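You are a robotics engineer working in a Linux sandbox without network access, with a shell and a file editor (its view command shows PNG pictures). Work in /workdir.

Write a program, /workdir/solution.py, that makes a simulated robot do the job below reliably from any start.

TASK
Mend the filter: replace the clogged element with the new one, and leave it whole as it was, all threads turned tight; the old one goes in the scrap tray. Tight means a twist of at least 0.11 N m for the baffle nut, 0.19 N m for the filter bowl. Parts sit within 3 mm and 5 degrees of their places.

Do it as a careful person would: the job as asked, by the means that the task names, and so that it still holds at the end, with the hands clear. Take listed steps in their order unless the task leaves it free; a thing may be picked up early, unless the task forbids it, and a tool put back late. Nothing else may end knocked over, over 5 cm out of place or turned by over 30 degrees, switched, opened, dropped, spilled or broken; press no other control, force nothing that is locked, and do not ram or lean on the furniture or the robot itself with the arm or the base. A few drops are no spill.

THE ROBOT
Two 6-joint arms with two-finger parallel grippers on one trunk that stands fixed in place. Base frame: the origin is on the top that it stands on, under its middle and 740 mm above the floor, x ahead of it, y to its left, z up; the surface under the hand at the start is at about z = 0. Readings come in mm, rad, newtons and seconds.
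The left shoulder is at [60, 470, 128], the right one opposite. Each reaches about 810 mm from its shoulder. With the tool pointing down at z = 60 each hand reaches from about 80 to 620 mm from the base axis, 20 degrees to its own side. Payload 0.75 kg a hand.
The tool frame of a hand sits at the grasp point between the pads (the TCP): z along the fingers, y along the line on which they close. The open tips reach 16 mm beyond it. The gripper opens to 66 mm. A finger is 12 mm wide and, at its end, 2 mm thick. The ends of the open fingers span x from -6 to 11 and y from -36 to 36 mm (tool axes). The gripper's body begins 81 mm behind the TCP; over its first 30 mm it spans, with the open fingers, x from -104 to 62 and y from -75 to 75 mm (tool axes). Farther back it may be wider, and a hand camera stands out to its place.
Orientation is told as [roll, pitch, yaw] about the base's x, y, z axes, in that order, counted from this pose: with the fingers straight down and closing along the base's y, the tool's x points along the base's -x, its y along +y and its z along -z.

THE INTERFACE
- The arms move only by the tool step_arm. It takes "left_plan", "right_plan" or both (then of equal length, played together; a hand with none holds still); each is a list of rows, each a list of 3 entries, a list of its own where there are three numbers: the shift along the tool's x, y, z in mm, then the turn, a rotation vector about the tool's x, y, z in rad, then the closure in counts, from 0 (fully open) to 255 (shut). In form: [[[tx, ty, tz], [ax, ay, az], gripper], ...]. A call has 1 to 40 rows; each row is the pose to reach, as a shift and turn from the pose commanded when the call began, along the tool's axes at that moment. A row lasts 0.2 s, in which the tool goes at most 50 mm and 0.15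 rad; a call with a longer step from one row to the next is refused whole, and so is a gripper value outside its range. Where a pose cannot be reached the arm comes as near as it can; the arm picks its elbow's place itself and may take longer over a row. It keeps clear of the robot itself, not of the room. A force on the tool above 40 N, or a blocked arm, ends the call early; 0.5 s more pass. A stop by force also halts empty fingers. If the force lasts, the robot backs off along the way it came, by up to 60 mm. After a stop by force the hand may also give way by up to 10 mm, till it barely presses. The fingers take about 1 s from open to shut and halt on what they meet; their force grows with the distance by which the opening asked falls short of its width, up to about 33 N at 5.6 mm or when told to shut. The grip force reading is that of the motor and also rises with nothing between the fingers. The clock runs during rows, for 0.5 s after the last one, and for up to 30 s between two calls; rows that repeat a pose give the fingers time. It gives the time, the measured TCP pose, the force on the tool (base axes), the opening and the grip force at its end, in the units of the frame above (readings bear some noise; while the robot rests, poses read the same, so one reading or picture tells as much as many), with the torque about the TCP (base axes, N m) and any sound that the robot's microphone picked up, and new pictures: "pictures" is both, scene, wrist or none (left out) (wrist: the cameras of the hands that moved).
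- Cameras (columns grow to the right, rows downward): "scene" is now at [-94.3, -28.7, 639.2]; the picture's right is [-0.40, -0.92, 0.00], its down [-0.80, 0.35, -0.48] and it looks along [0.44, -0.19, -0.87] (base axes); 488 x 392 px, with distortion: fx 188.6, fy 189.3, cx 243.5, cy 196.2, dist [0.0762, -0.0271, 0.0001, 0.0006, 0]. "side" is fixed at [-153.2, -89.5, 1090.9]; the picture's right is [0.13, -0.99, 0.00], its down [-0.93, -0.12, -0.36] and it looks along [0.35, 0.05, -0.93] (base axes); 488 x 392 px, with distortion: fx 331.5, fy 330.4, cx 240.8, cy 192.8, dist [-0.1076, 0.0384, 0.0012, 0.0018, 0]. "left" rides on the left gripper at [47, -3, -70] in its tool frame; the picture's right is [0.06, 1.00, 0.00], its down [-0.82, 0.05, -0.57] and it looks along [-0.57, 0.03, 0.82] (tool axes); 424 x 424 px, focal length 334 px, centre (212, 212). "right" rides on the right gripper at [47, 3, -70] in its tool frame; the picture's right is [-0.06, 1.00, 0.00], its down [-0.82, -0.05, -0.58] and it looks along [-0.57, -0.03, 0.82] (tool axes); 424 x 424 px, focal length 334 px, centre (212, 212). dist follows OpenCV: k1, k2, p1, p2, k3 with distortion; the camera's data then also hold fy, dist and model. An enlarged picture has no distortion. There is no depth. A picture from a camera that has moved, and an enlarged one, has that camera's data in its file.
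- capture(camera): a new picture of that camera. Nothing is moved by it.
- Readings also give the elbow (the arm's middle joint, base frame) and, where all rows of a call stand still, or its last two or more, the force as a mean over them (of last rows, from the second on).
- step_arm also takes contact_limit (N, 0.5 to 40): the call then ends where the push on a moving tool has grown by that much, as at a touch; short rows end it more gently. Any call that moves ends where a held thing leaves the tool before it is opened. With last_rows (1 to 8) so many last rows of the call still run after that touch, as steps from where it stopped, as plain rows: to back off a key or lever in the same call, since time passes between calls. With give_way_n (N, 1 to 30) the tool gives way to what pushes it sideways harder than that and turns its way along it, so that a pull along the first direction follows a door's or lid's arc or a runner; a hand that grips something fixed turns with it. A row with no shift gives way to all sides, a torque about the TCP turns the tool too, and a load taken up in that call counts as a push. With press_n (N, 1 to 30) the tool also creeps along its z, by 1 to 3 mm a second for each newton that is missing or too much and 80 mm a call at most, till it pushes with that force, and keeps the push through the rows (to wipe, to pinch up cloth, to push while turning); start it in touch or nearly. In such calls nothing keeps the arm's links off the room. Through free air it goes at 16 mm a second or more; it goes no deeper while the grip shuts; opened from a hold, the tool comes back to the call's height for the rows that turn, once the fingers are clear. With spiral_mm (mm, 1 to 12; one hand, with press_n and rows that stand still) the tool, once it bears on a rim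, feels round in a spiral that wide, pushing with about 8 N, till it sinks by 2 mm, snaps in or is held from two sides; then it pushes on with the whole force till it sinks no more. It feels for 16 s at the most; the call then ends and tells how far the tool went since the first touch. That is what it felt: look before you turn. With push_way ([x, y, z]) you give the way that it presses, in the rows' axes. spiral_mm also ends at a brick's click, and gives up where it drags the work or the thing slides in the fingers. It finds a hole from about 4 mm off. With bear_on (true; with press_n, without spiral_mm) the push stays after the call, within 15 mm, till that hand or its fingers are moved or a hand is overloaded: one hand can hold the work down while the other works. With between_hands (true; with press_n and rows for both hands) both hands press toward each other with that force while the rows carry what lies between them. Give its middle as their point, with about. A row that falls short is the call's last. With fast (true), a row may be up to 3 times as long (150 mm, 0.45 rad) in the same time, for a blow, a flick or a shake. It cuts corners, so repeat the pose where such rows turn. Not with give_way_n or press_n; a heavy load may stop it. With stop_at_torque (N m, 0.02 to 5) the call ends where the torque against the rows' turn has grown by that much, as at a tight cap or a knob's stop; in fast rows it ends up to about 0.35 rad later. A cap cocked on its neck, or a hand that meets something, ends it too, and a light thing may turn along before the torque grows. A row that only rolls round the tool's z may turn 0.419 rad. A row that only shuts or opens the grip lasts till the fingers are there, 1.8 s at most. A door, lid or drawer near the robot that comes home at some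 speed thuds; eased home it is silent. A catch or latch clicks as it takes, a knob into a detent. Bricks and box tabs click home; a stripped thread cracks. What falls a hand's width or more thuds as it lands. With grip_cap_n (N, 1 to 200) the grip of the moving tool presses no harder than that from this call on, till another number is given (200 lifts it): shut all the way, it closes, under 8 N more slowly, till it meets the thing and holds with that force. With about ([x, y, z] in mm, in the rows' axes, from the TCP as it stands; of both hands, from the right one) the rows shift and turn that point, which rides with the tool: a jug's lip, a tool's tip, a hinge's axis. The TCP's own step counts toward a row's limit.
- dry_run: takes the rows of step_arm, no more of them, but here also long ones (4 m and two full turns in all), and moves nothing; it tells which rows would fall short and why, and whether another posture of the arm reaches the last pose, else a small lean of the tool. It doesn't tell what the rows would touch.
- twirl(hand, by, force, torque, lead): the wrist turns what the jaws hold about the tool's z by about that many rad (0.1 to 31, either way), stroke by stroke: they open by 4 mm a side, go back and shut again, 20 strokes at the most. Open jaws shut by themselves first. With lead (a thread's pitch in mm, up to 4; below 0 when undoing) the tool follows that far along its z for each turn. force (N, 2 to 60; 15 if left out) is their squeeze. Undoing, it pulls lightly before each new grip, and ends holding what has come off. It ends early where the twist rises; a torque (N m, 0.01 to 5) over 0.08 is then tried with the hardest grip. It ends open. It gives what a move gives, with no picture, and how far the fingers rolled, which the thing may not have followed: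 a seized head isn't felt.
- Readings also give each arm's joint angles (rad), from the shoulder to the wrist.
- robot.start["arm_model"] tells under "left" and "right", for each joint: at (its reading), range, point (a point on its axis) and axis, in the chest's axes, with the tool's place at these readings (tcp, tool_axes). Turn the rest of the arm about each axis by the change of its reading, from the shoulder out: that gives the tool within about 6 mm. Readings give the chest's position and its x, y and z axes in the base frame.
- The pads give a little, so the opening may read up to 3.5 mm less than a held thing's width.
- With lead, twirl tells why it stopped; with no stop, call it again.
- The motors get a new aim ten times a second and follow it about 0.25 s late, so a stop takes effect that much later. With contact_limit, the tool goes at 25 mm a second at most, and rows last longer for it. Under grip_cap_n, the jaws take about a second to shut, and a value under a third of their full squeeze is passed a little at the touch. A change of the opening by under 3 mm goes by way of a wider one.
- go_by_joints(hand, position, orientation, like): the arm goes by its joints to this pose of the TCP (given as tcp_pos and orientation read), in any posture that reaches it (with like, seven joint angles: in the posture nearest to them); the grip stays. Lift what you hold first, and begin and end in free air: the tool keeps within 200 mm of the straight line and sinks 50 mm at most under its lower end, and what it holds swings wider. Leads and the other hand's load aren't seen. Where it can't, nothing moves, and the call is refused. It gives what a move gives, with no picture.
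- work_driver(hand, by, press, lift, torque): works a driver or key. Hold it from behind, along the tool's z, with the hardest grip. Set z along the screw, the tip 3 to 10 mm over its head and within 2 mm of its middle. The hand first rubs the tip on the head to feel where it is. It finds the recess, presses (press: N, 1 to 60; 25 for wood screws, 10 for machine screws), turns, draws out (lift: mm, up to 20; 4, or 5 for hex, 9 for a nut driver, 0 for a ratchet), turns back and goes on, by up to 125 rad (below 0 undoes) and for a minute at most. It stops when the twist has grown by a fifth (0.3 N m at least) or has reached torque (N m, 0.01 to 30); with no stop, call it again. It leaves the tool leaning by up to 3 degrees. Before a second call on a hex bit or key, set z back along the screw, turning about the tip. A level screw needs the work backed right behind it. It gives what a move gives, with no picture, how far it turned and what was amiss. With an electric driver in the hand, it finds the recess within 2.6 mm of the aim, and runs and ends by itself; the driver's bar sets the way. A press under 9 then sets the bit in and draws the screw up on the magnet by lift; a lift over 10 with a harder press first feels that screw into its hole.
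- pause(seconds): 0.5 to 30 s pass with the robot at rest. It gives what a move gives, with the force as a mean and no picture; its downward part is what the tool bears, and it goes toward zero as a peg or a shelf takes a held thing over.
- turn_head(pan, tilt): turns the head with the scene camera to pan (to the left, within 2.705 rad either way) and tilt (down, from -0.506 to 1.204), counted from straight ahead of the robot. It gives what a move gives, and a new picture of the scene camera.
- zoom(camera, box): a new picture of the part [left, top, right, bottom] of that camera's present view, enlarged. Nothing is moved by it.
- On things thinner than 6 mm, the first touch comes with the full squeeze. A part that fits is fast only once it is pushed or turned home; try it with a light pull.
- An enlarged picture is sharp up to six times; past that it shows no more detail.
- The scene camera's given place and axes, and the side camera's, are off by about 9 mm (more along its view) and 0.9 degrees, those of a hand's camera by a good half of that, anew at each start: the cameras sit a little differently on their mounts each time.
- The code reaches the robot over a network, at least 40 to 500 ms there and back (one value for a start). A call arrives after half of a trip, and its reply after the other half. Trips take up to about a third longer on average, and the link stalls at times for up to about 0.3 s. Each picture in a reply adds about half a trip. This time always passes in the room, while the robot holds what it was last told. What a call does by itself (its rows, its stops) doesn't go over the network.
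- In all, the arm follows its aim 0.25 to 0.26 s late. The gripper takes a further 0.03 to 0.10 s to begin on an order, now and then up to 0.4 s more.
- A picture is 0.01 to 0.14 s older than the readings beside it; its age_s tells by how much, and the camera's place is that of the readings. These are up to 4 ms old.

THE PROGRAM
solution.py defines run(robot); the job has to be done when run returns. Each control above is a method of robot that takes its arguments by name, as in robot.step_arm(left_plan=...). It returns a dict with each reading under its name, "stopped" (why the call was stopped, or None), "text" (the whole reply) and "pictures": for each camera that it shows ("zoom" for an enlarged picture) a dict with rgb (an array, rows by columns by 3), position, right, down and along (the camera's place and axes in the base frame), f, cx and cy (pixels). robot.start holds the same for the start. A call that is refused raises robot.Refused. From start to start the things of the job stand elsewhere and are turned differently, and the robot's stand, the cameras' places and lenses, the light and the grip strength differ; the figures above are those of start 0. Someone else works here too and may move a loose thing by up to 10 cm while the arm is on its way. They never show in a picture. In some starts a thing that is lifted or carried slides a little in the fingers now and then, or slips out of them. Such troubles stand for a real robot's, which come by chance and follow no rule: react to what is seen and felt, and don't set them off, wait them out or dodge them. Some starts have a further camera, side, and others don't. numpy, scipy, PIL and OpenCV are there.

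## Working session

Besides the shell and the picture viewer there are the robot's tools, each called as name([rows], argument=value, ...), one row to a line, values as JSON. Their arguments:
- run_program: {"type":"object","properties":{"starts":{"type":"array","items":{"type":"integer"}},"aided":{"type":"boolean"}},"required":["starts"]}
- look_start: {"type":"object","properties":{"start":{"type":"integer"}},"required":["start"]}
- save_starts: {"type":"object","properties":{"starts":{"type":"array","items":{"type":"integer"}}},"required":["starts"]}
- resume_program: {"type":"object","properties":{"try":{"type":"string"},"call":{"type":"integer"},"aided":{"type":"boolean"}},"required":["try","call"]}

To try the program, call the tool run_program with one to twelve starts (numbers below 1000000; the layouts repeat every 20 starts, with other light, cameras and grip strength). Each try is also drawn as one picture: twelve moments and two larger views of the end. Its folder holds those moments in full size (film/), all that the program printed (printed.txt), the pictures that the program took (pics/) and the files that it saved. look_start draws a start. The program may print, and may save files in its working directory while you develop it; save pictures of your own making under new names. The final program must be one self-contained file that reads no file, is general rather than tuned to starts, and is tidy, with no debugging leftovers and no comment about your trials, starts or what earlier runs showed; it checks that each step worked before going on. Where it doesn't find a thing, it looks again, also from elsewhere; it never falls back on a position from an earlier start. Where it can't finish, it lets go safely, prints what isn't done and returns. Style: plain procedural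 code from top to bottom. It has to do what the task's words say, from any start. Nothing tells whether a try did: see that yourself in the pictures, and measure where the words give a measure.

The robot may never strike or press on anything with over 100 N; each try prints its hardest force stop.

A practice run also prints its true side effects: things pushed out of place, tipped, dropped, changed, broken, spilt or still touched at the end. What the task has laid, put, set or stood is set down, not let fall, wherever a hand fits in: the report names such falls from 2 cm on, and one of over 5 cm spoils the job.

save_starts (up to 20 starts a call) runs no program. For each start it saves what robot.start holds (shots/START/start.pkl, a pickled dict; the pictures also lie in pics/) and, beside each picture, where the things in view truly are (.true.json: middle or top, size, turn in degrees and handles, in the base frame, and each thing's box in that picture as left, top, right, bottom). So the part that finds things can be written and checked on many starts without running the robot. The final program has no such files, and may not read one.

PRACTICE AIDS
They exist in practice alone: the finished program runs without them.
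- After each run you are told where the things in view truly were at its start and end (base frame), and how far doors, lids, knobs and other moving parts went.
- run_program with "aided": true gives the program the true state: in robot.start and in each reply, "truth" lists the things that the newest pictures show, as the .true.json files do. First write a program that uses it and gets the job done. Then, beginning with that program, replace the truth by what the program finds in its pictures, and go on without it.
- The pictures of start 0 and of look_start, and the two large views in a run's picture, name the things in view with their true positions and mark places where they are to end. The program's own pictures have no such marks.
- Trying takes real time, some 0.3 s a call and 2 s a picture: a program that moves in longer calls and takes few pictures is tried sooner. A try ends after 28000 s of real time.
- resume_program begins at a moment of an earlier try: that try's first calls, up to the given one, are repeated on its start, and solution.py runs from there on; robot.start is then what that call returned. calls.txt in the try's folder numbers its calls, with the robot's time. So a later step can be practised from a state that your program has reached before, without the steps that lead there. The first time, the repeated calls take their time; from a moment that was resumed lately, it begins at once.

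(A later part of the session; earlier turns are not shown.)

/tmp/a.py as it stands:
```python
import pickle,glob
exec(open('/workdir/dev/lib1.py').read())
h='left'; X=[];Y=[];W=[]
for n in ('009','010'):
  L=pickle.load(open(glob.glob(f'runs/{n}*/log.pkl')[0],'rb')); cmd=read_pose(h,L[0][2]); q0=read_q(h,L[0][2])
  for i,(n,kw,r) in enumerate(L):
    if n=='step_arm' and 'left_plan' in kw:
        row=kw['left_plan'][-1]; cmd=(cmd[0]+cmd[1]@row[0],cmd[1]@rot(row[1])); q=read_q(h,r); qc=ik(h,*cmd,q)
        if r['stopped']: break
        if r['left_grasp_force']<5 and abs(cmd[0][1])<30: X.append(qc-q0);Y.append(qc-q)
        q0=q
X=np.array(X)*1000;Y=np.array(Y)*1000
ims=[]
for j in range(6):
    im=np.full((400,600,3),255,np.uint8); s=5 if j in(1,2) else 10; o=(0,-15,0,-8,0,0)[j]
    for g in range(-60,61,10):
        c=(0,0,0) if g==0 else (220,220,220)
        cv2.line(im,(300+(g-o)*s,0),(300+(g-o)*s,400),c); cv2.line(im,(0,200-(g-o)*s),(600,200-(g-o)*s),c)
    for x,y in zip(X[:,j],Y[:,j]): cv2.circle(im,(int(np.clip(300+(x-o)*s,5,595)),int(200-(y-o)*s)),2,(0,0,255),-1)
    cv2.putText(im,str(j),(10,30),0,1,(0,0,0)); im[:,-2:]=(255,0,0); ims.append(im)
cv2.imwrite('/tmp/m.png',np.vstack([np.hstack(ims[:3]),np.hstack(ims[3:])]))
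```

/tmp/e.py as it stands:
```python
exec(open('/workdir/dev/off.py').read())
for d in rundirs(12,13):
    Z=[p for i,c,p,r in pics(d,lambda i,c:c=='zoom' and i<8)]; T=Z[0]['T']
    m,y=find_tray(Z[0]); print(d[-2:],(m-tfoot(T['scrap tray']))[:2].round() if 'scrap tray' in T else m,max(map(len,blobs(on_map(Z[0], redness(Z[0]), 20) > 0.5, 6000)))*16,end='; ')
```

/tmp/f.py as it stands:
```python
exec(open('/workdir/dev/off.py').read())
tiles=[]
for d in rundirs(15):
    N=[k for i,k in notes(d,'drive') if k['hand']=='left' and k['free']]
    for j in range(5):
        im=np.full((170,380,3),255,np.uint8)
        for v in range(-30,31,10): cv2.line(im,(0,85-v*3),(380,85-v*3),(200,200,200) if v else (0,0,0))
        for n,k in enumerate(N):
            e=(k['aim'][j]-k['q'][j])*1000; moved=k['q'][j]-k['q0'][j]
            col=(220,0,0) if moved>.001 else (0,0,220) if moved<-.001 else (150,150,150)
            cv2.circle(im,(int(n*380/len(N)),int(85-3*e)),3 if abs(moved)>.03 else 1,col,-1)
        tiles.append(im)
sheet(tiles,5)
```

View /tmp/m.png

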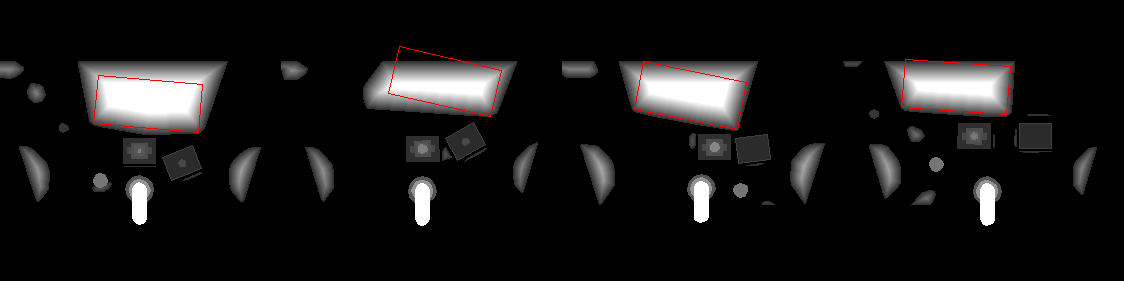

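```bash
cd /workdir; wc -l src/*.py; cat src/a.py src/b.py
```

```text
   67 src/a.py
  258 src/b.py
  178 src/c.py
  106 src/d.py
  333 src/e.py
  355 src/f.py
 1297 total
"""Mend the air filter: bowl off, nut off, clogged element to the scrap tray, new element in, nut and bowl on.

Lengths are in mm, angles in rad. The head camera maps the table. Each arm then calibrates itself and its
camera on the filter's base plate, so that cameras and fingers agree on all places. Parts are found, on the
table and in the fingers, by fitting their outlines.
"""
import cv2
import numpy as np
from scipy.ndimage import distance_transform_edt, map_coordinates
from scipy.optimize import least_squares
from scipy.spatial.transform import Rotation

# The robot
SIDE = {'left': -1.0, 'right': 1.0}
UP = np.array([0.0, 0.0, 1.0])
POINT_DOWN = np.diag([-1.0, 1.0, -1.0])
UPPER_ARM, FOREARM, HAND_LENGTH, WIDE_OPEN = np.array([59.55, 0.0, 300.0]), 300.0, 199.8, 65.7
# The trunk's pieces, as two ends and a radius.
TRUNK = (((0, 0, 0), (0, 0, 55), 56), ((0, 0, 0), (0, 0, 135), 42), ((0, 0, 135), (-110, 0, 450), 28))
# How far a joint's aim must lie from where the joint is to stop, when it turns back and when it turns forth.
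FRICTION_LEAD = np.array([[-2, -14, -7, -2, -3, -2], [2, 6, 5, 2, 3, 2]]) / 1000
# Spread of what is calibrated: six joint offsets, the camera's shift and turn, the plate's shift and turn.
CALIBRATION_SPREAD = np.array([.015, .015, .015, .05, .05, .05, 3, 3, 7, .006, .006, .006, 15, 15, 1.5, .03])

# The filter
SCREWS = np.array([[a * 43.3, b * 56.3, 9.0] for a in (-1, 1) for b in (-1, 1)])
KNOB = np.array([0.0, 0.0, 141.0])
FILTER_BOXES = ((50, 65, 9), (31, 31, 48), (12, 48, 40), (20, 20, 58), (5, 5, 106))   # half sizes and height
TRAY_BOX, TRAY_FLOOR, PLATE_TOP = (65, 50, 30), 4, 8
# tubes: a part's pieces, as inner radius, outer radius and two heights over its foot; a clear wall has one radius.
# grip: the TCP's height over its foot.  fallen: its tilt and its foot's height in the ways that it can lie.
# rim, start, home: its foot's height when it misses its seat, when it rests on it, and when it is screwed down.
# tight: the least torque asked, in N m.  match: the least match of its outline that counts as seen.
# tone: the ring (radius, height) on which its colour is read, and the ranges of its warmth and lightness.
ELEMENT = dict(tubes=[(8.6, 14, 0, 35.7)], height=36, radius=14, width=28, grip=25, fallen=[(1.571, 14)],
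               rim=66, start=58, home=58, match=0.37)
PARTS = {
    'filter bowl': dict(tubes=[(22.3, 27.8, 0, 18), (0, 26.1, 18.1, 18.1), (25.9, 25.9, 19, 70), (0, 4.8, 84, 89.9),
                               (0, 6.4, 90, 95.7), (0, 5.6, 96.9, 96.9)],
                        height=97, radius=28, width=50, grip=55, fallen=[(1.62, 28)], rim=58, start=54, home=48,
                        pitch=2, tight=0.19, match=0.25, tone=((26, 9), (-0.3, 0.3), (0, 0.75))),
    'baffle nut': dict(tubes=[(3.4, 11.7, 1, 16.8), (11, 17.6, 0, 1.2)], height=17, radius=18, width=25, grip=22,
                       fallen=[(1.9, 16.6), (np.pi, 17)], rim=106, start=100, home=94,
                       pitch=1, tight=0.11, match=0.37, tone=((8, 12), (-0.3, 0.3), (0, 0.72))),
    'clogged element': dict(ELEMENT, tone=((11.3, 34), (0.3, 3), (0, 1))),
    'new element': dict(ELEMENT, tone=((11.3, 34), (-0.3, 0.3), (0.75, 3))),
}
BOWL, NUT, OLD, NEW = PARTS

# The map of the table
MAP_MIDDLE, MAP_HALF, CELL = np.array([200.0, 0.0, 0.0]), 560, 4
MAP = MAP_MIDDLE + np.stack(np.meshgrid(*[np.arange(-MAP_HALF, MAP_HALF + 1, CELL)] * 2, 0, indexing='ij'), -1)[:, :, 0]

CLEAR = 178       # the TCP's height at which the fingers pass over the filter
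STROKE = 2.8      # how far the wrist rolls between two grips
MOST_LEAN = 0.65  # how far the hand may lean when it sets a part down
SURE = 0.17       # how far a match must pass the least one to end a search

link = {}    # the robot and its latest reply
arms = {}    # per hand: joint angles and aims, calibration, what it holds
table = {}   # where things are


class Mishap(Exception):
    """A step went wrong and may be tried again."""


# ---------------------------------------------------------------- geometry

def turn(vector):
    return cv2.Rodrigues(np.asarray(vector, float))[0]


def turn_vector(R):
    return Rotation.from_matrix(R).as_rotvec()


def flat(angle):
    return np.array([np.cos(angle), np.sin(angle), 0.0])


def length(v):
    return np.linalg.norm(v, axis=-1)


def unit(v):
    return v / (length(v)[..., None] + 1e-9)


def at_height(p, z):
    return np.array([p[0], p[1], z], float)


def down(yaw, lean=0.0):
    """Tool axes with the fingers down and the hand camera facing yaw; with lean the fingers point that way too."""
    return turn(yaw * UP) @ turn([0, -lean, 0]) @ POINT_DOWN


def ways_up(R):
    """The steps that gain 1 mm of height: straight up, and back along the fingers."""
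    return UP, R[:, 2] / R[2, 2]


def shoulder(hand):
    return np.array([60.0, -470 * SIDE[hand], 128.0])


def heading(hand, p):
    d = p - shoulder(hand)
    return np.arctan2(d[1], d[0])


def reach(hand, p):
    return length((p - shoulder(hand))[..., :2])


def forward(hand, q):
    """The tool's place and axes at joint angles q."""
    upper = turn(q[0] * UP) @ turn([0, q[1], 0])
    fore = upper @ turn([0, q[2], 0])
    R = fore @ turn(q[3] * UP) @ turn([0, q[4], 0]) @ turn(q[5] * UP)
    return shoulder(hand) + upper @ UPPER_ARM + FOREARM * fore[:, 2] + HAND_LENGTH * R[:, 2], R


def inverse(hand, p, R):
    """The joint angles for a tool pose; the arm is stretched toward a pose that is too far."""
    x, y, z = wrist = p - HAND_LENGTH * R[:, 2] - shoulder(hand)
    upper, crook = length(UPPER_ARM), np.arctan2(UPPER_ARM[0], UPPER_ARM[2])
    bend = np.arccos(np.clip((wrist @ wrist - upper ** 2 - FOREARM ** 2) / (2 * upper * FOREARM), -1, 0.997))
    waist = np.arctan2(y, x)
    lift = np.arctan2(np.hypot(x, y), z) - np.arctan2(FOREARM * np.sin(bend), upper + FOREARM * np.cos(bend))
    fore = turn(waist * UP) @ turn([0, lift + bend, 0])
    return np.r_[waist, lift - crook, bend + crook, Rotation.from_matrix(fore.T @ R).as_euler('ZYZ')]


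def tool(hand, q=None, cal=None):
    """Where the tool truly is, now or at the joint readings q."""
    cal = arms[hand]['cal'] if cal is None else cal
    p, R = forward(hand, (arms[hand]['q'] if q is None else q) + cal[:6])
    return p + cal[12:15], R


def joints_for(hand, p, R):
    """The joint readings at which the tool truly has this pose."""
    cal = arms[hand]['cal']
    return inverse(hand, p - cal[12:15], R) - cal[:6]


# ---------------------------------------------------------------- moving

def take_reply(reply):
    link['reply'] = reply
    for hand in SIDE:
        R = Rotation.from_euler('xyz', reading(hand, 'orientation')).as_matrix() @ POINT_DOWN
        arms[hand]['q'] = inverse(hand, np.array(reading(hand, 'tcp_pos')), R)
    dbg_reply(reply)  # DBG


def reading(hand, name):
    return link['reply'][hand + '_' + name]


def connect(robot):
    link['robot'] = robot
    table.clear()
    for hand in SIDE:
        arms[hand] = dict(cal=np.zeros(16), lead=FRICTION_LEAD.copy(), grip=0, part=None)
    take_reply(robot.pause(seconds=0.5))
    for arm in arms.values():
        arm.update(aim=arm['q'].copy(), aim_known=False)


def restate_aim(hand):
    """Rows count from the commanded pose, which a stop leaves unknown: command it outright, in free air."""
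    arm = arms[hand]
    if not arm['aim_known']:
        p, R = forward(hand, arm['q'])
        angles = Rotation.from_matrix(R @ POINT_DOWN).as_euler('xyz')
        arm.update(aim=arm['q'].copy(), aim_known=True)
        take_reply(link['robot'].go_by_joints(hand=hand, position=p.tolist(), orientation=angles.tolist(),
                                              like=list(reading(hand, 'joint angles'))))
        print('restate', hand, (arm['q'] - arm['aim']) * 1000)  # DBG


def play(hand, aims, **options):
    """Send joint aims to an arm. Tells whether it stopped on torque; other stops and a lost part are mishaps."""
    arm, path = arms[hand], []
    for before, aim in zip([arm['aim']] + aims, aims):
        (p0, R0), (p1, R1) = forward(hand, before), forward(hand, aim)
        rows = 1 + int(max(length(p1 - p0) / 44, length(turn_vector(R1 @ R0.T)) / 0.14))
        path += list(np.linspace(before, aim, rows + 1)[1:])
    stopped, cut_short = None, False
    while path and not cut_short:
        start, axes = forward(hand, arm['aim'])
        poses = [forward(hand, aim) for aim in path[:40]]
        plan = [[(axes.T @ (p - start)).tolist(), turn_vector(axes.T @ R).tolist(), arm['grip']] for p, R in poses]
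        take_reply(link['robot'].step_arm(**{hand + '_plan': plan}, **options))
        stopped = link['reply']['stopped']
        cut_short = bool(stopped) or 'out of reach' in link['reply']['text']
        arm['aim'] = (arm['q'] if cut_short else path[:40][-1]).copy()
        arm['aim_known'] &= not cut_short
        path = path[40:]
    part = arm['part']
    if part and reading(hand, 'opening') < 9:
        arm['part'] = None
        if length((tool(hand)[0] - table['filter'])[:2]) < 30:
            table['parts'][part] = (at_height(table['filter'], PARTS[part]['start']), UP)
        raise Mishap(f'the {part} slipped out of the fingers')
    if stopped and 'torque' not in stopped:
        raise Mishap(stopped)
    return bool(stopped)


def jaws(hand, opening):
    arms[hand]['grip'] = int(np.clip(round(255 * (1 - opening / WIDE_OPEN)), 0, 255))
    play(hand, [arms[hand]['aim']])


def nudge(hand, joints, by):
    """Shift the aims of some joints and leave the others as they are."""
    aim = arms[hand]['aim'].copy()
    aim[joints] += by
    play(hand, [aim, aim])


def move(hand, p, R, step=30, free=True, **options):
    """Go straight to a pose, leading each joint by its friction. Moves in free air refine the leads."""
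    arm = arms[hand]
    start, first, lead = tool(hand)[0], arm['q'], arm['lead']
    change = joints_for(hand, p, R) - first
    rows = 1 + int(max(length(p - start) / step, np.abs(change).max() / 0.125))
    goal, way, aims = first, np.zeros(6), []
    for share in np.arange(1, rows + 1) / rows:
        q = joints_for(hand, start + (p - start) * share, tool(hand, first + change * share)[1])
        turns = np.abs(q - goal) > 0.0015
        way, goal = np.where(turns, np.sign(q - goal), way), np.where(turns, q, goal)
        aims.append(goal + lead.mean(0) + way * (lead[1] - lead[0]) / 2)
    stopped = play(hand, aims + aims[-1:], **options)
    link['robot'].note('drive', hand=hand, q0=first, goal=goal, way=way, aim=arm['aim'], q=arm['q'], free=free, n=rows)  # DBG
    if free and arm['aim_known']:
        short = np.clip(goal - arm['q'], -0.01, 0.01)
        lead += short * np.where(way == [[-1], [1]], 0.4, [0.25, 0, 0, 0.3, 0.25, 0.3])
    return stopped


def go(hand, p, R, step=30, within=1.2):
    """Go to a pose and correct what friction leaves."""
    for _ in range(5):
        restate_aim(hand)
        move(hand, p, R, step)
        at, axes = tool(hand)
        if length((at - p) * [1, 1, 0.7]) < within and length(turn_vector(R @ axes.T)) < 0.015 * within:
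            return
    print('go: off', hand, at - p, within)  # DBG
    if length(at - p) > 4 * within:
        raise Mishap(f'the {hand} hand did not get to its place')


def centre(hand, point, target):
    """Bring a point that rides with the tool over a target, by the wrist alone: its steps are the finest."""
    for _ in range(10):
        poses = [tool(hand, arms[hand]['q'] + d) for d in (0, 0.001 * np.eye(6)[3], 0.001 * np.eye(6)[4])]
        at, *shifted = [(p + R @ point)[:2] for p, R in poses]
        if length(target[:2] - at) < 0.4:
            break
        by = 0.001 * np.linalg.solve((shifted - at).T, target[:2] - at)
        nudge(hand, [3, 4], np.clip(0.8 * by, -0.01, 0.01))
    print('centre', _, target[:2] - at)  # DBG


def touch_down(hand):
    """Sink by the shoulder alone, which keeps the way straight, until the load bears on something."""
    step = 1.6 / reach(hand, tool(hand)[0])
    for _ in range(20):
        z = tool(hand)[0][2]
        nudge(hand, 1, step)
        if reading(hand, 'contact_force')[2] > 7 and tool(hand)[0][2] > z - 0.7:
            return


def ease(hand):
    """Stop pressing."""
    arm = arms[hand]
    play(hand, [arm['q'] + arm['lead'].mean(0)])


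def rise(hand):
    """Go up into free air, straight or else back along the fingers. Fingers shut on no known load open first."""
    if arms[hand]['grip'] == 255 and not arms[hand]['part']:
        jaws(hand, WIDE_OPEN)
    for way in ways_up(tool(hand)[1]):
        p, R = tool(hand)
        if p[2] < safe_height(hand) - 6:
            move(hand, p + (safe_height(hand) - p[2]) * way, R, 10, free=False)
    restate_aim(hand)


def safe_height(hand):
    """The TCP's height for travelling; the bowl needs more room, for it may slide far down."""
    return CLEAR + 34 * (arms[hand]['part'] == BOWL)


def travel(hand, p, R):
    """Rise, and go to a pose by way of the place above it."""
    other = 'left' if hand == 'right' else 'right'
    park(other)
    rise(hand)
    go(hand, at_height(p, max(p[2], safe_height(hand))), R, within=4)


def come_near(hand, p, R):
    """Travel to where the fingers point at a pose, so that the hand camera sees the place."""
    travel(hand, p + (safe_height(hand) - p[2]) * ways_up(R)[1], R)


def park(hand):
    """Take a hand out of the way and out of the head camera's view."""
    home = np.array([260.0, -430 * SIDE[hand], 315.0])
    if length(tool(hand)[0] - home) > 50:
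        rise(hand)
        ahead = heading(hand, tool(hand)[0])
        move(hand, at_height(shoulder(hand), 315) + min(reach(hand, tool(hand)[0]), 300) * flat(ahead), down(ahead))
        move(hand, home, down(heading(hand, home)))
```

```bash
cd /workdir; cat src/e.py
```

```text
# ---------------------------------------------------------------- the table

def overview():
    for hand in SIDE:
        park(hand)
    return head_view(MAP_MIDDLE, 1.7)


def on_map(cam, image, z):
    return plan_view(dict(cam, rgb=np.float32(image)), MAP_MIDDLE, MAP_HALF, z, 1 / CELL)


def blobs(mask, least):
    """The places on the map of each patch of a mask that has at least this area."""
    count, labels = cv2.connectedComponents(np.uint8(mask))
    patches = [MAP[labels == n] for n in range(1, count)]
    return [patch for patch in patches if len(patch) * CELL ** 2 >= least]


def find_filter(cam):
    """The place and yaw of the filter, if it shows: a blue block on a plate with four bright screws."""
    red, _, blue = balanced(cam).transpose(2, 0, 1)
    for ratio in (1.27, 1.15, 1.5):
        patches = blobs(on_map(cam, (blue > ratio * red) & (blue > 0.15), 40) > 0.5, 200)
        for guess in sorted((patch.mean(0) for patch in patches), key=length)[:4]:
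            screws = find_screws(head_view(guess, 6), guess, np.arange(-np.pi / 2, np.pi / 2, 0.025), 44)
            if len(screws) < 3:
                continue
            seen, drawn = (np.array(p) @ [1, 1j, 0] for p in (list(screws.values()), SCREWS[list(screws)]))
            scale, middle = np.polyfit(drawn, seen, 1)
            print('plate', len(screws), abs(scale), np.angle(scale), middle, np.abs(middle + scale * drawn - seen).max())  # DBG
            if abs(abs(scale) - 1) < 0.08 and np.abs(middle + scale * drawn - seen).max() < 2.5:
                return np.array([middle.real, middle.imag, 0.0]), np.angle(scale)
    return None


def redness(cam):
    red, green, blue = np.float32(cam['rgb']).transpose(2, 0, 1)
    return (red > 1.55 * green + 5) & (green < 1.4 * blue) & (red > 35)


def find_tray(cam):
    """The middle of the red tray, and the direction of its long side."""
    patches = blobs(on_map(cam, redness(cam), 20) > 0.5, 6000)
    if not patches:
        raise Mishap('the scrap tray is not in view')
    middle, size, degrees = cv2.minAreaRect(np.float32(max(patches, key=len)[:, :2]))
    return at_height(middle, 0), np.radians(degrees + 90 * (size[0] < size[1]))


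def box(middle, yaw, size):
    corners = np.array([[a, b, c] for a in (-1, 1) for b in (-1, 1) for c in (0, 1)]) * size
    return at_height(middle, 0) + corners @ turn(yaw * UP).T


def column(bottom, top, radius):
    return np.array([end + radius * flat(a) for end in (bottom, top) for a in np.arange(0, 6.2, 0.52)])


def middle_of(part, foot, axis):
    return foot + PARTS[part]['height'] / 2 * axis


def known_bodies(but=None):
    """The corners of all that is known to stand on the table."""
    base = np.mean([arm['cal'][12:15] for arm in arms.values()], 0)
    bodies = [box(table['filter'], table['yaw'], size) for size in FILTER_BOXES]
    tray = box(*table['tray'], TRAY_BOX)
    bodies += [tray[::2] + TRAY_FLOOR * UP, tray[:4], tray[4:], tray[[0, 1, 4, 5]], tray[[2, 3, 6, 7]]]
    bodies += [column(base + bottom, base + top, radius) for bottom, top, radius in TRUNK]
    for part, pose in table['parts'].items():
        if pose and part != but:
            bodies.append(column(pose[0], pose[0] + PARTS[part]['height'] * pose[1], PARTS[part]['radius']))
    return bodies


def paint(image, points, value):
    cv2.fillConvexPoly(image, cv2.convexHull(np.int32(np.round(points))), value)


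def map_cells(points):
    return (points - MAP[0, 0])[:, 1::-1] / CELL


def map_table():
    """Look over the table for the tray and for all else that is not bare top."""
    cam = overview()
    table['tray'] = find_tray(cam)
    known, clutter = np.zeros(cam['rgb'].shape[:2], np.uint8), np.zeros(MAP.shape[:2], np.uint8)
    for body in known_bodies():
        paint(known, project(cam, body).T, 1)
    marks = (edge_maps(cam).max(0) > 0.45) & (cv2.dilate(known, np.ones((11, 11))) == 0)
    marks = on_map(cam, cv2.morphologyEx(np.uint8(marks), cv2.MORPH_CLOSE, np.ones((7, 7))), 0) > 0.3
    table['seen'] = (on_map(cam, np.ones(known.shape), 0) > 0.9) & (np.abs(MAP[..., 0] - 230) < 290)
    for patch in blobs(marks & table['seen'], 250):
        paint(clutter, map_cells(patch), 1)
    table['clutter'] = 3 * CELL * distance_transform_edt(clutter)
    link['robot'].note('map', clutter=table['clutter'], tray=table['tray'])  # DBG


def survey():
    """Turn the head until it sees the filter, and note the parts that are in it."""
    for hand in SIDE:
        park(hand)
    for pan, tilt in ((0.0, 1.1), (0.3, 1.0), (-0.3, 1.2)):
        table['head'] = link['robot'].turn_head(pan=pan, tilt=tilt)['pictures']['scene']
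        found = find_filter(overview())
        if found:
            break
    else:
        raise Mishap('the filter is not in view')
    table['filter'], table['yaw'] = found
    link['robot'].note('filter', F=table['filter'], yaw=table['yaw'])  # DBG
    table['parts'] = {part: (at_height(table['filter'], PARTS[part]['home']), UP) for part in (BOWL, NUT, OLD)}
    table['parts'][NEW], table['misses'], table['failed grasps'] = None, [], []


def floor_at(p):
    """The height of the plate, the tray's floor or the table under a place."""
    floors = (table['filter'], table['yaw'], FILTER_BOXES[0], PLATE_TOP), (*table['tray'], TRAY_BOX, TRAY_FLOOR)
    for middle, yaw, size, z in floors:
        if (np.abs((p - middle) @ turn(yaw * UP))[:2] < size[:2]).all():
            return z
    return 0


def resting_ways(part, fallen):
    """The foot's height, the axis and the further freedoms of each way in which a part may stand or lie."""
    if not fallen:
        return [(0, UP, [])]
    return [(z, np.cos(tilt) * UP + np.sin(tilt) * flat(a), swivel(0.26) if tilt < 3 else [])
            for tilt, z in PARTS[part]['fallen'] for a in np.arange(0, 6.2 if tilt < 3 else 0.1, np.pi / 6)]


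def novelty(points):
    """How much the head camera's view of these points has changed since its first look, from 0 to 1."""
    u, v = project(table['head'], points)
    return map_coordinates(table['change'], [v, u], order=1)


def note_changes():
    cam = link['robot'].capture(camera='scene')['pictures']['scene']
    change = np.log((balanced(cam) + 0.2) / (balanced(table['head']) + 0.2))
    change = cv2.blur(np.abs(cv2.blur(change, (2, 2))).max(2), (3, 3))
    link['robot'].note('change', change=change)  # DBG
    table['change'] = np.clip((change - 0.04) / 0.08, 0, 1)


def examine(cam, part, foot, axis, freedoms):
    """A list with the match, foot and axis of the part, if it shows near a guess.

    Old misses there count against it, and so does an unchanged view, unless the part may never have been moved.
    """
    least = PARTS[part]['match'] + 0.03
    match, foot, axis = fit_part(cam, part, foot, axis, freedoms, least)
    doubt = 0.1 * sum(name == part and length(foot - place) < 20 for name, place in table['misses'])
    doubt += 0.06 if part == NEW and axis[2] > 0.7 else 0.3 * (1 - novelty(outline(cam, part, foot, axis)[0]).mean())
    if match - doubt > least - 0.06 and abs(axis[2]) < 0.7:
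        match, foot, axis = fit_part(cam, part, foot, axis, sideways(4) + tilts(cam, foot, axis))
    link.setdefault('cands', []).append((match, doubt, foot, axis)) if match - doubt > least else 0  # DBG
    return [(match - doubt, foot, axis)] if match - doubt > least and has_tone(cam, part, foot, axis) else []


def scan(cam, part, area, fallen):
    """The matches of a part in a picture, for one piece after another of an area of the map."""
    half = PARTS[part]['height'] / 2
    edges = np.argwhere(edge_maps(cam).max(0) > 0.4)[:, ::-1]
    for p in MAP[::14, ::14][area[::14, ::14]]:
        near = length(edges - project(cam, p + 15 * UP)) < 45 * cam['f'] / length(p - cam['position'])
        if not in_view(cam, p) or near.sum() < 30:
            continue
        finds = []
        for floor in {floor_at(p + 35 * flat(a)) for a in range(6)}:
            for z, axis, freedoms in resting_ways(part, fallen):
                for find in examine(cam, part, at_height(p - half * axis, floor + z), axis, sideways(30) + freedoms):
                    middle = at_height(middle_of(part, *find[1:]), 0)
                    if floor_at(middle) == floor and length(middle - table['filter']) > 40:
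                        finds.append(find)
        yield finds


def around(area, margin):
    return cv2.dilate(np.uint8(area), np.ones((2 * margin // CELL + 1,) * 2)) > 0


def sightings(part):
    """Lists of a part's matches, the likeliest places first: by the head camera, then by the hand cameras."""
    middle, changed = table['filter'], around(novelty(MAP + 14 * UP) > 0.9, 28)
    strange = around(table['clutter'] > 0, 28) | ~table['seen']
    reachable = (np.minimum(reach('left', MAP), reach('right', MAP)) > 85) & (length(MAP - MAP_MIDDLE) < 540)
    bare = table['seen'] & (table['clutter'] < 130)
    tiles, views = [(x, y, 0) for x in range(-40, 681, 240) for y in range(-480, 481, 240)], {}
    for area, fallen in ((bare | changed, False), (changed & strange, True), (changed & ~strange, True)):
        for tile in sorted(tiles, key=lambda p: length(p - middle)):
            wanted = area & reachable & (np.abs(MAP - tile + 1).max(-1) < 120)
            if wanted[::14, ::14].any():
                if tile not in views:
                    views[tile] = head_view(tile, 3.5)
                yield from scan(views[tile], part, wanted, fallen)
        if not fallen:
            seated = at_height(middle, PARTS[part]['start'])
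            yield examine(head_view(middle, 4), part, seated, UP, sideways(5) + shifts(7 * UP))
    for hand, yaw in ((hand, yaw) for hand in SIDE for yaw in (0.9, -0.9)):
        ahead, out = heading(hand, middle), min(reach(hand, middle) - 60, 460)
        travel(hand, at_height(shoulder(hand), 240) + out * flat(ahead), down(ahead + yaw))
        cam = hand_view(hand)
        yield from scan(cam, part, bare & (length(MAP - middle) < 200), False)
        yield from scan(cam, part, length(MAP - middle - [70, 0, 0]) < 60, True)


def search(part):
    """Find a part, standing or fallen."""
    map_table()
    note_changes()
    finds = []
    for more in sightings(part):
        finds = sorted(finds + more, key=lambda find: -find[0])
        if finds and finds[0][0] > PARTS[part]['match'] + SURE:
            break
    if not finds:
        raise Mishap(f'the {part} is not in view')
    table['parts'][part] = finds[0][1:]
    map_table()
    print('found', part, ['%.2f' % f[0] for f in finds[:3]], err(part, *table['parts'][part]))  # DBG


def heights(but):
    """How high things stand at each place of the map."""
    top = table['clutter'].copy()
    if table['parts'][but]:
        size = PARTS[but]['height'] / 2 + 30
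        top[(length(MAP - at_height(middle_of(but, *table['parts'][but]), 0)) < size) & (top < 1.5 * size)] = 0
    for body in sorted(known_bodies(but), key=lambda corners: corners[:, 2].max()):
        paint(top, map_cells(body), body[:, 2].max())
    return top


def free_spot(hand, part):
    """A place on the bare table, near the filter, with room for the hand."""
    room = CELL * distance_transform_edt(heights(part) == 0)
    cost = np.maximum(105 - room, 0) + 0.1 * length(MAP - table['filter'])
    cost += 1000 * ((np.abs(reach(hand, MAP) - 375) > 125) | (CELL * distance_transform_edt(table['seen']) < 45))
    return MAP[np.unravel_index(cost.argmin(), cost.shape)]


# ---------------------------------------------------------------- choosing how to hold the hand

def free_space(part):
    """The distance to the nearest thing other than this part, in cells over the map."""
    return CELL * distance_transform_edt(np.arange(0.5, 300, CELL) > heights(part)[..., None])


def hand_balls(opening):
    """The hand as balls: x, y, z in the tool's axes, radius, and the room that each should have."""
    fingers = [(3, s * (opening / 2 + r - 3), z, r, 10) for s in (-1, 1)
               for z, r in ((11, 5), (0, 6), (-14, 8), (-32, 11), (-56, 15))]
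    rail = [(0, y, -98, 20, 25) for y in (-58, -30, 0, 30, 58)]
    body = [(52, 0, -78, 16, 25), (-45, 0, -105, 25, 25), (-82, 0, -112, 29, 25), (0, 0, -150, 40, 25)]
    return np.array(fingers + rail + body)


def pose_cost(space, hand, p, R, opening):
    """0 for a pose with room and within easy reach, about 1 where the hand would graze something, more beyond."""
    q = joints_for(hand, p, R)
    balls = hand_balls(opening)
    wrist = p - HAND_LENGTH * R[:, 2]
    middles = np.vstack([p + balls[:, :3] @ R.T, wrist - np.outer([0, 50, 100, 150], flat(q[0]))])
    radii, wanted = np.vstack([balls[:, 3:], [(35, 25)] * 4]).T
    room = map_coordinates(space, ((middles - MAP[0, 0]) / CELL).T, order=1, mode='nearest')
    room = np.minimum(room, middles[:, 2] + 5) - radii
    crowding = max(0, (1 - room / wanted).max())
    stretch = max(0, length(wrist - arms[hand]['cal'][12:15] - shoulder(hand)) - 580) / 25
    return crowding ** 2 + stretch ** 2 + 10 * (not 0.25 < q[4] < 2.15 or abs(q[5]) > 2.9 or q[2] > 2.9)


def visit_cost(space, hand, p, R, part):
    """The cost of holding a part at a pose, coming and going included."""
    way = [p + share * (CLEAR - p[2]) * d for share in (0, 0.25, 0.6, 1) for d in ways_up(R)]
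    return max(pose_cost(space, hand, w, R, PARTS[part]['width'] + 16) for w in way)


def best_yaw(space, hand, p, lean, part):
    """The cost and the yaw of the best way to hold a part with the TCP at a place."""
    ahead = heading(hand, p)
    return min((visit_cost(space, hand, p, down(ahead + off, lean), part) + 0.03 * abs(off), ahead + off)
               for off in np.arange(-2.4, 2.41, 0.3))


def grasp_pose(part, foot, axis, yaw, lean):
    """The tool pose for taking a part that stands, that stands on its head, or that lies."""
    shape = PARTS[part]
    if axis[2] > 0.7:
        return foot + shape['grip'] * axis, down(yaw, lean)
    if axis[2] > -0.7:
        yaw += (np.arctan2(axis[1], axis[0]) - yaw + np.pi / 2) % np.pi - np.pi / 2
        foot = foot + min(0.65 * shape['height'], shape['grip']) * axis
    R = down(yaw, lean)
    return foot - R @ [3.6, 0, 25 - shape['width'] / 2], R


def choose_grasp(part, target):
    """The hand, yaw and lean for taking a part, such that it can be stood up again or set on the target."""
    (foot, axis), space, options = table['parts'][part], free_space(part), []
    above = PARTS[part]['grip'] * UP
    for hand in SIDE:
        if axis[2] > 0.7:
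            for lean in (0, 0.2, 0.4, 0.6, -0.2):
                cost, yaw = best_yaw(space, hand, foot + above, lean, part)
                if target is not None:
                    cost += best_yaw(space, hand, target + above, lean, part)[0] + reach(hand, target) / 5000
                options.append((cost + 0.4 * abs(lean), hand, yaw, lean))
            continue
        for yaw in [np.arctan2(-axis[1], -axis[0])] if axis[2] > -0.7 else np.arange(0, 6.2, 0.52):
            for lean in (0.7, 0.55, -0.55, 0.01, -0.01):
                facing = yaw + np.pi * (lean < 0)
                cost = visit_cost(space, hand, *grasp_pose(part, foot, axis, facing, lean), part)
                options.append((cost + (abs(lean) if part == OLD else 0.7 - abs(lean)), hand, facing, lean))
    print('grasp', part, ['%.2f %s %.1f %.1f' % (c, h, y - heading(h, table['parts'][part][0]), l) for c, h, y, l in sorted(options)[:2]])  # DBG
    failed = [grasp for place, grasp in table['failed grasps'] if length(place - middle_of(part, foot, axis)) < 20]
    return min((cost + failed.count((hand, lean)), hand, yaw, lean) for cost, hand, yaw, lean in options)[1:]


def stroke_yaws(hand, part):
    """The two yaws between which the hand has most room to turn a part on the filter."""
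    space, ahead = free_space(part), heading(hand, table['filter'])
    p = at_height(table['filter'], PARTS[part]['home'] + PARTS[part]['grip'])
    options = []
    for middle in ahead + np.array([-1.2, 0, 1.2]):
        costs = [pose_cost(space, hand, p, down(middle + off), WIDE_OPEN) for off in np.linspace(-1.4, 1.4, 9)]
        options.append((np.mean(costs) + 0.02 * np.cos(middle), middle))
    return min(options)[1] + np.array([-STROKE, STROKE]) / 2
```

```bash
cd /workdir; cat src/f.py
```

```text
# ---------------------------------------------------------------- handling parts

def holder(part):
    return next((hand for hand in SIDE if arms[hand]['part'] == part), None)


def on_filter(part):
    return table['parts'][part] is not None and table['parts'][part][0][2] > 40


def in_tray(part):
    pose = table['parts'][part]
    return pose is not None and floor_at(middle_of(part, *pose)) == TRAY_FLOOR


def turning_hand():
    return min(SIDE, key=lambda hand: reach(hand, table['filter']) - 0.05 * reach(hand, table['tray'][0]))


def look_at(hand, part, freedoms):
    """See where a part is now, near the place where it was. Gives its foot and axis."""
    cam, (foot, axis), least = hand_view(hand), table['parts'][part], PARTS[part]['match']
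    match, *pose = fit_part(cam, part, foot, axis, freedoms)
    print('plain %.2f' % match) if match < least + 0.06 else 0  # DBG
    if not on_filter(part) and (axis[2] < 0.99 or match < least + 0.06):   # it lies, or it may lean on something
        coarse = shrunk(cam, min(1, 1.1 * length(foot - cam['position']) / cam['f']))
        match, *pose = fit_part(coarse, part, foot, axis, freedoms + tilts(cam, foot, axis))
        least += 0.06
    print('see', part, '%.2f' % match, pose[0], err(part, *pose))  # DBG
    table['parts'][part] = pose
    if match < least:
        table['parts'][part] = None
        table['misses'].append((part, foot))
        raise Mishap(f'the {part} is no longer at {foot.round()}')
    return pose


def height_on_filter(hand, part):
    """The height of a part's foot on the filter, as the open hand around it sees it."""
    shape = PARTS[part]
    table['parts'][part] = (at_height(table['filter'], (shape['home'] + shape['rim']) / 2), UP)
    return look_at(hand, part, shifts(0.5 * tool(hand)[1][:, 0], 2 * tool(hand)[1][:, 1], 9 * UP))[0][2]


def note_load(hand, part, foot, axis):
    """Remember how a part lies in the fingers."""
    p, R = tool(hand)
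    arms[hand].update(part=part, foot=R.T @ (foot - p) * [1, 0, 1], axis=unit(R.T @ axis * [1, 0, 1]))
    table['parts'][part] = None


def look_at_load(hand):
    """See how the held part lies now, for it may have slid. Tells whether it could be made out."""
    arm, cam, (p, R) = arms[hand], hand_view(hand), tool(hand)
    part, before, seen = arm['part'], (p + R @ arm['foot'], R @ arm['axis']), False
    least = PARTS[part]['match']
    for slide, swing in ((6, 0.12), (8 + PARTS[part]['height'] / 4, 0.45)):
        freedoms = shifts(0.6 * slide * R[:, 0], slide * R[:, 2]) + swivel(swing, R[:, 1])
        match, foot, axis = fit_part(cam, part, *before, freedoms)
        print('load', '%.2f' % match, R.T @ (foot - p), 'tilt %.1f' % np.degrees((R.T @ axis)[0]), err(part, foot, axis))  # DBG
        if match > least:
            note_load(hand, part, foot, axis)
            seen, least = True, match + 0.04
        if match > PARTS[part]['match'] + SURE:
            break
    return seen


def load_foot(hand):
    p, R = tool(hand)
    return p + R @ arms[hand]['foot']


def crosswise(hand):
    return -0.17 < arms[hand]['axis'][2] < 0.5


def load_lean(hand):
    """The lean that holds the load as upright as the table allows. A load held crosswise stays on its side."""
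    x, _, z = arms[hand]['axis']
    return 0 if crosswise(hand) else np.clip(np.arctan2(-x, -z), -MOST_LEAN, MOST_LEAN)


def carrying(hand, place, yaw):
    """The tool pose at which the held part would rest on a place."""
    arm, R = arms[hand], down(yaw, load_lean(hand))
    axis, tubes = R @ arm['axis'], PARTS[arm['part']]['tubes']
    lowest = min(z * axis[2] - outer * length(axis[:2]) for _, outer, *ends in tubes for z in ends)
    return place - R @ arm['foot'] - lowest * UP, R


def let_go(hand):
    arm = arms[hand]
    table['parts'][arm['part']] = (load_foot(hand), tool(hand)[1] @ arm['axis'])
    arm['part'] = None
    ease(hand)
    jaws(hand, reading(hand, 'opening') + 17)


def pick_up(part, target):
    """Take a loose part, looking at it again at each stage of the way. Gives the hand that holds it."""
    shape, pose = PARTS[part], table['parts'][part]
    hand, yaw, lean = choose_grasp(part, target)
    width = 2 * shape['radius'] if pose[1][2] < -0.2 else shape['width']
    p, R = grasp_pose(part, *pose, yaw, lean)
    table['failed grasps'].append((middle_of(part, *pose), (hand, lean)))
    come_near(hand, p, R)
    jaws(hand, width + 16)
    for span, back in ((28, max(shape['height'] - shape['grip'], 0) + 30), (7, 0)):
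        pose = look_at(hand, part, sideways(span))
        p, R = grasp_pose(part, *pose, yaw, lean)
        go(hand, p - back * R[:, 2], R, 12, within=2.5 if back else 1.5)
    pose = look_at(hand, part, sideways(4))
    jaws(hand, 0)
    if not shape['width'] - 5 < reading(hand, 'opening') < 2 * shape['radius'] + 2:
        jaws(hand, width + 16)
        raise Mishap(f'the fingers missed the {part}')
    table['failed grasps'].clear()
    note_load(hand, part, *pose)
    return hand


def set_down(hand, place):
    """Carry the held part to a place, lower it until it bears, and let go."""
    part, lean = arms[hand]['part'], load_lean(hand)
    if crosswise(hand) and part != OLD:
        lean = 0.7 * np.sign(arms[hand]['axis'][0])   # leave room for the grasp that will stand it up
    yaw = best_yaw(free_space(part), hand, at_height(place, carrying(hand, place, 0)[0][2]), lean, part)[1]
    travel(hand, *carrying(hand, place, yaw))
    for z, step in ((30, 15), (5, 8)):
        look_at_load(hand)
        go(hand, *carrying(hand, place + z * UP, yaw), step, within=3)
    touch_down(hand)
    show(hand, 'down', part)  # DBG
    let_go(hand)
    foot, axis = table['parts'][part]
    tilt, z = min([(0, 0)] + PARTS[part]['fallen'], key=lambda way: abs(way[0] - np.arccos(axis[2])))
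    table['parts'][part] = (at_height(foot, place[2] + z), np.cos(tilt) * UP + np.sin(tilt) * unit(at_height(axis, 0)))
    p, R = tool(hand)
    move(hand, p - 80 * R[:, 2], R, 10, free=False)
    look_at(hand, part, sideways(20))


def seat(hand, yaw):
    """Lower the held part onto the filter until it has dropped over the stud, spigot or neck, and let go."""
    part, middle = arms[hand]['part'], table['filter']
    shape = PARTS[part]
    travel(hand, *carrying(hand, middle, yaw))
    if not look_at_load(hand):
        set_down(hand, free_spot(hand, part))
        raise Mishap(f'the {part} hangs badly in the fingers')
    for z in np.arange(120, shape['rim'] + 8, -18):
        go(hand, *carrying(hand, at_height(middle, z), yaw), 6, within=2)
    for tries in range(14):
        aim = middle + 0.75 * np.sqrt(max(tries - 1, 0)) * flat(2.4 * tries)
        look_at_load(hand)
        go(hand, *carrying(hand, at_height(aim, shape['rim'] + 3), yaw), 5, within=1.5)
        centre(hand, arms[hand]['foot'], aim)
        touch_down(hand)
        seen, foot = look_at_load(hand), load_foot(hand)
        show(hand, 'seat %d foot %s' % (tries, foot - middle), part)  # DBG
        if seen and foot[2] < (shape['start'] + shape['rim']) / 2 - 0.5 and length((foot - middle)[:2]) < 4:
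            return let_go(hand)
        move(hand, *carrying(hand, at_height(foot, max(foot[2], shape['rim']) + 5), yaw), 5, free=False)
    raise Mishap(f'the {part} did not drop onto its seat')


# ---------------------------------------------------------------- threads

def reach_round(hand, part, yaw):
    """Bring the open hand down round a part on the filter, unless it is there."""
    p = at_height(table['filter'], PARTS[part]['start'] + PARTS[part]['grip'] + 3)
    if length(tool(hand)[0] - p) > 12 or tool(hand)[1][2, 2] > -0.98:
        travel(hand, p, down(yaw))
        jaws(hand, PARTS[part]['width'] + 15)
        go(hand, p + 25 * UP, down(yaw), 10, within=2)
        go(hand, p, down(yaw), 10, within=2)


def grip_on_filter(hand, part, z, yaw):
    """Take a fresh, centred grip on a threaded part whose foot is at height z."""
    shape = PARTS[part]
    for higher in (0, 2, 4):
        jaws(hand, shape['width'] + 15)
        go(hand, at_height(table['filter'], z + shape['grip'] + higher), down(yaw), 10)
        jaws(hand, 0)
        if -5 < reading(hand, 'opening') - shape['width'] < 2:
            return
        print('regrip', reading(hand, 'opening'))  # DBG
    jaws(hand, shape['width'] + 15)
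    raise Mishap(f'the fingers missed the {part}')


def unscrew(part):
    """Turn a part loose, stroke by stroke, until a light pull lifts it. Gives the hand that holds it."""
    hand, shape = turning_hand(), PARTS[part]
    first, last = stroke_yaws(hand, part)
    reach_round(hand, part, first)
    z = np.clip(height_on_filter(hand, part), shape['home'], shape['start'])
    gain = shape['pitch'] * STROKE / (2 * np.pi)
    for _ in range(int(2.5 * (shape['start'] - shape['home']) / gain)):
        grip_on_filter(hand, part, z, first)
        z = min(z + gain, shape['start'])
        move(hand, at_height(table['filter'], z + shape['grip']), down(last), free=False)
        p, R = tool(hand)
        move(hand, p + 7 * UP, R, free=False)
        link['robot'].note('pull', part=part, dz=tool(hand)[0][2] - p[2], f=reading(hand, 'contact_force')[2])  # DBG
        if tool(hand)[0][2] > p[2] + 2.5 and reading(hand, 'contact_force')[2] > -9:
            show(hand, 'free after %d by %.1f' % (_ + 1, tool(hand)[0][2] - p[2]), part)  # DBG
            note_load(hand, part, tool(hand)[0] - shape['grip'] * UP, UP)
            return hand
        move(hand, p, R, free=False)
    jaws(hand, WIDE_OPEN)
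    raise Mishap(f'the {part} does not come loose')


def tighten(hand, part):
    """Roll on in small steps; tells whether the twist rose well past what is asked."""
    tight, twists = PARTS[part]['tight'], []
    while len(twists) < 20 and max(twists, default=0) < 2 * tight + 0.05:
        nudge(hand, 5, 0.035)
        twists.append(reading(hand, 'ft_torque')[2])
    print('tighten', twists)  # DBG
    return max(twists) > 1.2 * tight + 0.06


def screw_on(part):
    """Turn a seated part down, stroke by stroke, until it is tight."""
    hand, shape, turned = turning_hand(), PARTS[part], 0
    last, first = stroke_yaws(hand, part)
    lead = shape['pitch'] / (2 * np.pi)
    thread = (shape['start'] - shape['home']) / lead
    reach_round(hand, part, first)
    while turned < 1.6 * thread:
        grip_on_filter(hand, part, max(shape['start'] - turned * lead, shape['home']), first)
        roll = arms[hand]['q'][5]
        z = max(shape['start'] - (turned + STROKE) * lead, shape['home']) - (turned < 5)
        stopped = move(hand, at_height(table['filter'], z + shape['grip']), down(last), free=False,
                       stop_at_torque=0.06 + shape['tight'] / 2)
        turned += max(arms[hand]['q'][5] - roll, 0.5)
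        if stopped: show(hand, 'screw %.1f' % turned, part)  # DBG
        if stopped or turned > thread + STROKE:
            grip_on_filter(hand, part, max(shape['start'] - turned * lead, shape['home']), first)
            if tighten(hand, part):
                dbg_breakaway(hand, part, first)  # DBG
                return jaws(hand, shape['width'] + 15)
    jaws(hand, shape['width'] + 15)
    raise Mishap(f'the {part} does not turn tight')


# ---------------------------------------------------------------- the job

def take(part, target=None):
    """Get a part into a hand from wherever it is, standing it up first if it has fallen. Gives that hand."""
    for _ in range(4):
        if holder(part):
            return holder(part)
        if table['parts'][part] is None:
            search(part)
        if on_filter(part) and 'pitch' in PARTS[part]:
            return unscrew(part)
        if table['parts'][part][1][2] > 0.7 or part == OLD:
            return pick_up(part, target)
        hand = pick_up(part, None)
        set_down(hand, free_spot(hand, part))
    raise Mishap(f'the {part} will not stand up')


def lay_aside(part):
    hand = take(part)
    set_down(hand, free_spot(hand, part))


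def over_tray(hand, place):
    """Whether the hand camera sees the red tray all round a place, where the fingers do not hide it."""
    cam = hand_view(hand)
    u, v = project(cam, [place + r * flat(a) for r in (20, 32) for a in np.arange(0, 6.2, 0.2)])
    red = map_coordinates(np.uint8(redness(cam)), [v, u], order=0) > 0
    light = map_coordinates(cam['rgb'].min(2), [v, u], order=0) > 0.7 * np.percentile(cam['rgb'].min(2), 90)
    print('tray', red.mean(), (light & ~red).mean())  # DBG
    return red.mean() > 0.15 and (light & ~red).mean() < 0.08


def scrap(part):
    if not holder(part) and table['parts'][part] is None:
        search(part)
    if in_tray(part):
        return
    place = at_height(table['tray'][0], TRAY_FLOOR)
    hand = take(part, place)
    cost, yaw = best_yaw(free_space(part), hand, at_height(place, 30), load_lean(hand), part)
    if cost > 3:
        set_down(hand, free_spot(hand, part))
        raise Mishap(f'the {hand} hand cannot reach into the scrap tray')
    come_near(hand, *carrying(hand, place, yaw))
    if not over_tray(hand, place):
        map_table()
    set_down(hand, at_height(table['tray'][0], TRAY_FLOOR))
    map_table()
    if not in_tray(part):
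        raise Mishap(f'the {part} is not in the scrap tray')


def install(part):
    shape = PARTS[part]
    hand = take(part, at_height(table['filter'], shape['start']))
    p = at_height(table['filter'], shape['start'] + shape['grip'])
    seat(hand, best_yaw(free_space(part), hand, p, load_lean(hand), part)[1])
    if 'pitch' in shape:
        hand = turning_hand()
        screw_on(part)
    if height_on_filter(hand, part) > shape['home'] + 2.5:
        raise Mishap(f'the {part} does not sit right down')
    rise(hand)


def attempt(step, *arguments):
    """Do a step, trying again after a mishap unless it keeps coming back. Tells whether it got done."""
    mishaps = []
    while len(mishaps) < 9 and max(map(mishaps.count, mishaps), default=0) < 3:
        try:
            print('==', step.__name__, arguments, link['reply']['t'])  # DBG
            dbg_state(step.__name__, arguments)  # DBG
            step(*arguments)
            return True
        except (Mishap, link['robot'].Refused) as mishap:
            print(f'Mishap: {mishap}.')
            mishaps.append(str(mishap))
    return False


def withdraw(hand):
    """Set down what the hand still holds, and take it out of the way."""
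    if arms[hand]['part']:
        set_down(hand, free_spot(hand, arms[hand]['part']))
    park(hand)


def run(robot):
    connect(robot)
    steps = [('find the filter', survey), ('calibrate the right arm', calibrate, 'right'),
             ('calibrate the left arm', calibrate, 'left'), ('find the tray', map_table),
             ('take the bowl off', lay_aside, BOWL), ('take the nut off', lay_aside, NUT),
             ('put the clogged element in the tray', scrap, OLD), ('fit the new element', install, NEW),
             ('screw the nut on', install, NUT), ('screw the bowl on', install, BOWL)]
    steps = dbg_resume(steps)  # DBG
    undone = [name for name, *_ in steps]
    for name, step, *arguments in steps:
        if attempt(step, *arguments):
            undone.remove(name)
        elif step is not scrap or on_filter(OLD) or holder(OLD):
            break
    for hand in SIDE:
        attempt(withdraw, hand)
    print(f"Not done: {', '.join(undone)}." if undone else 'The filter is mended.')
```

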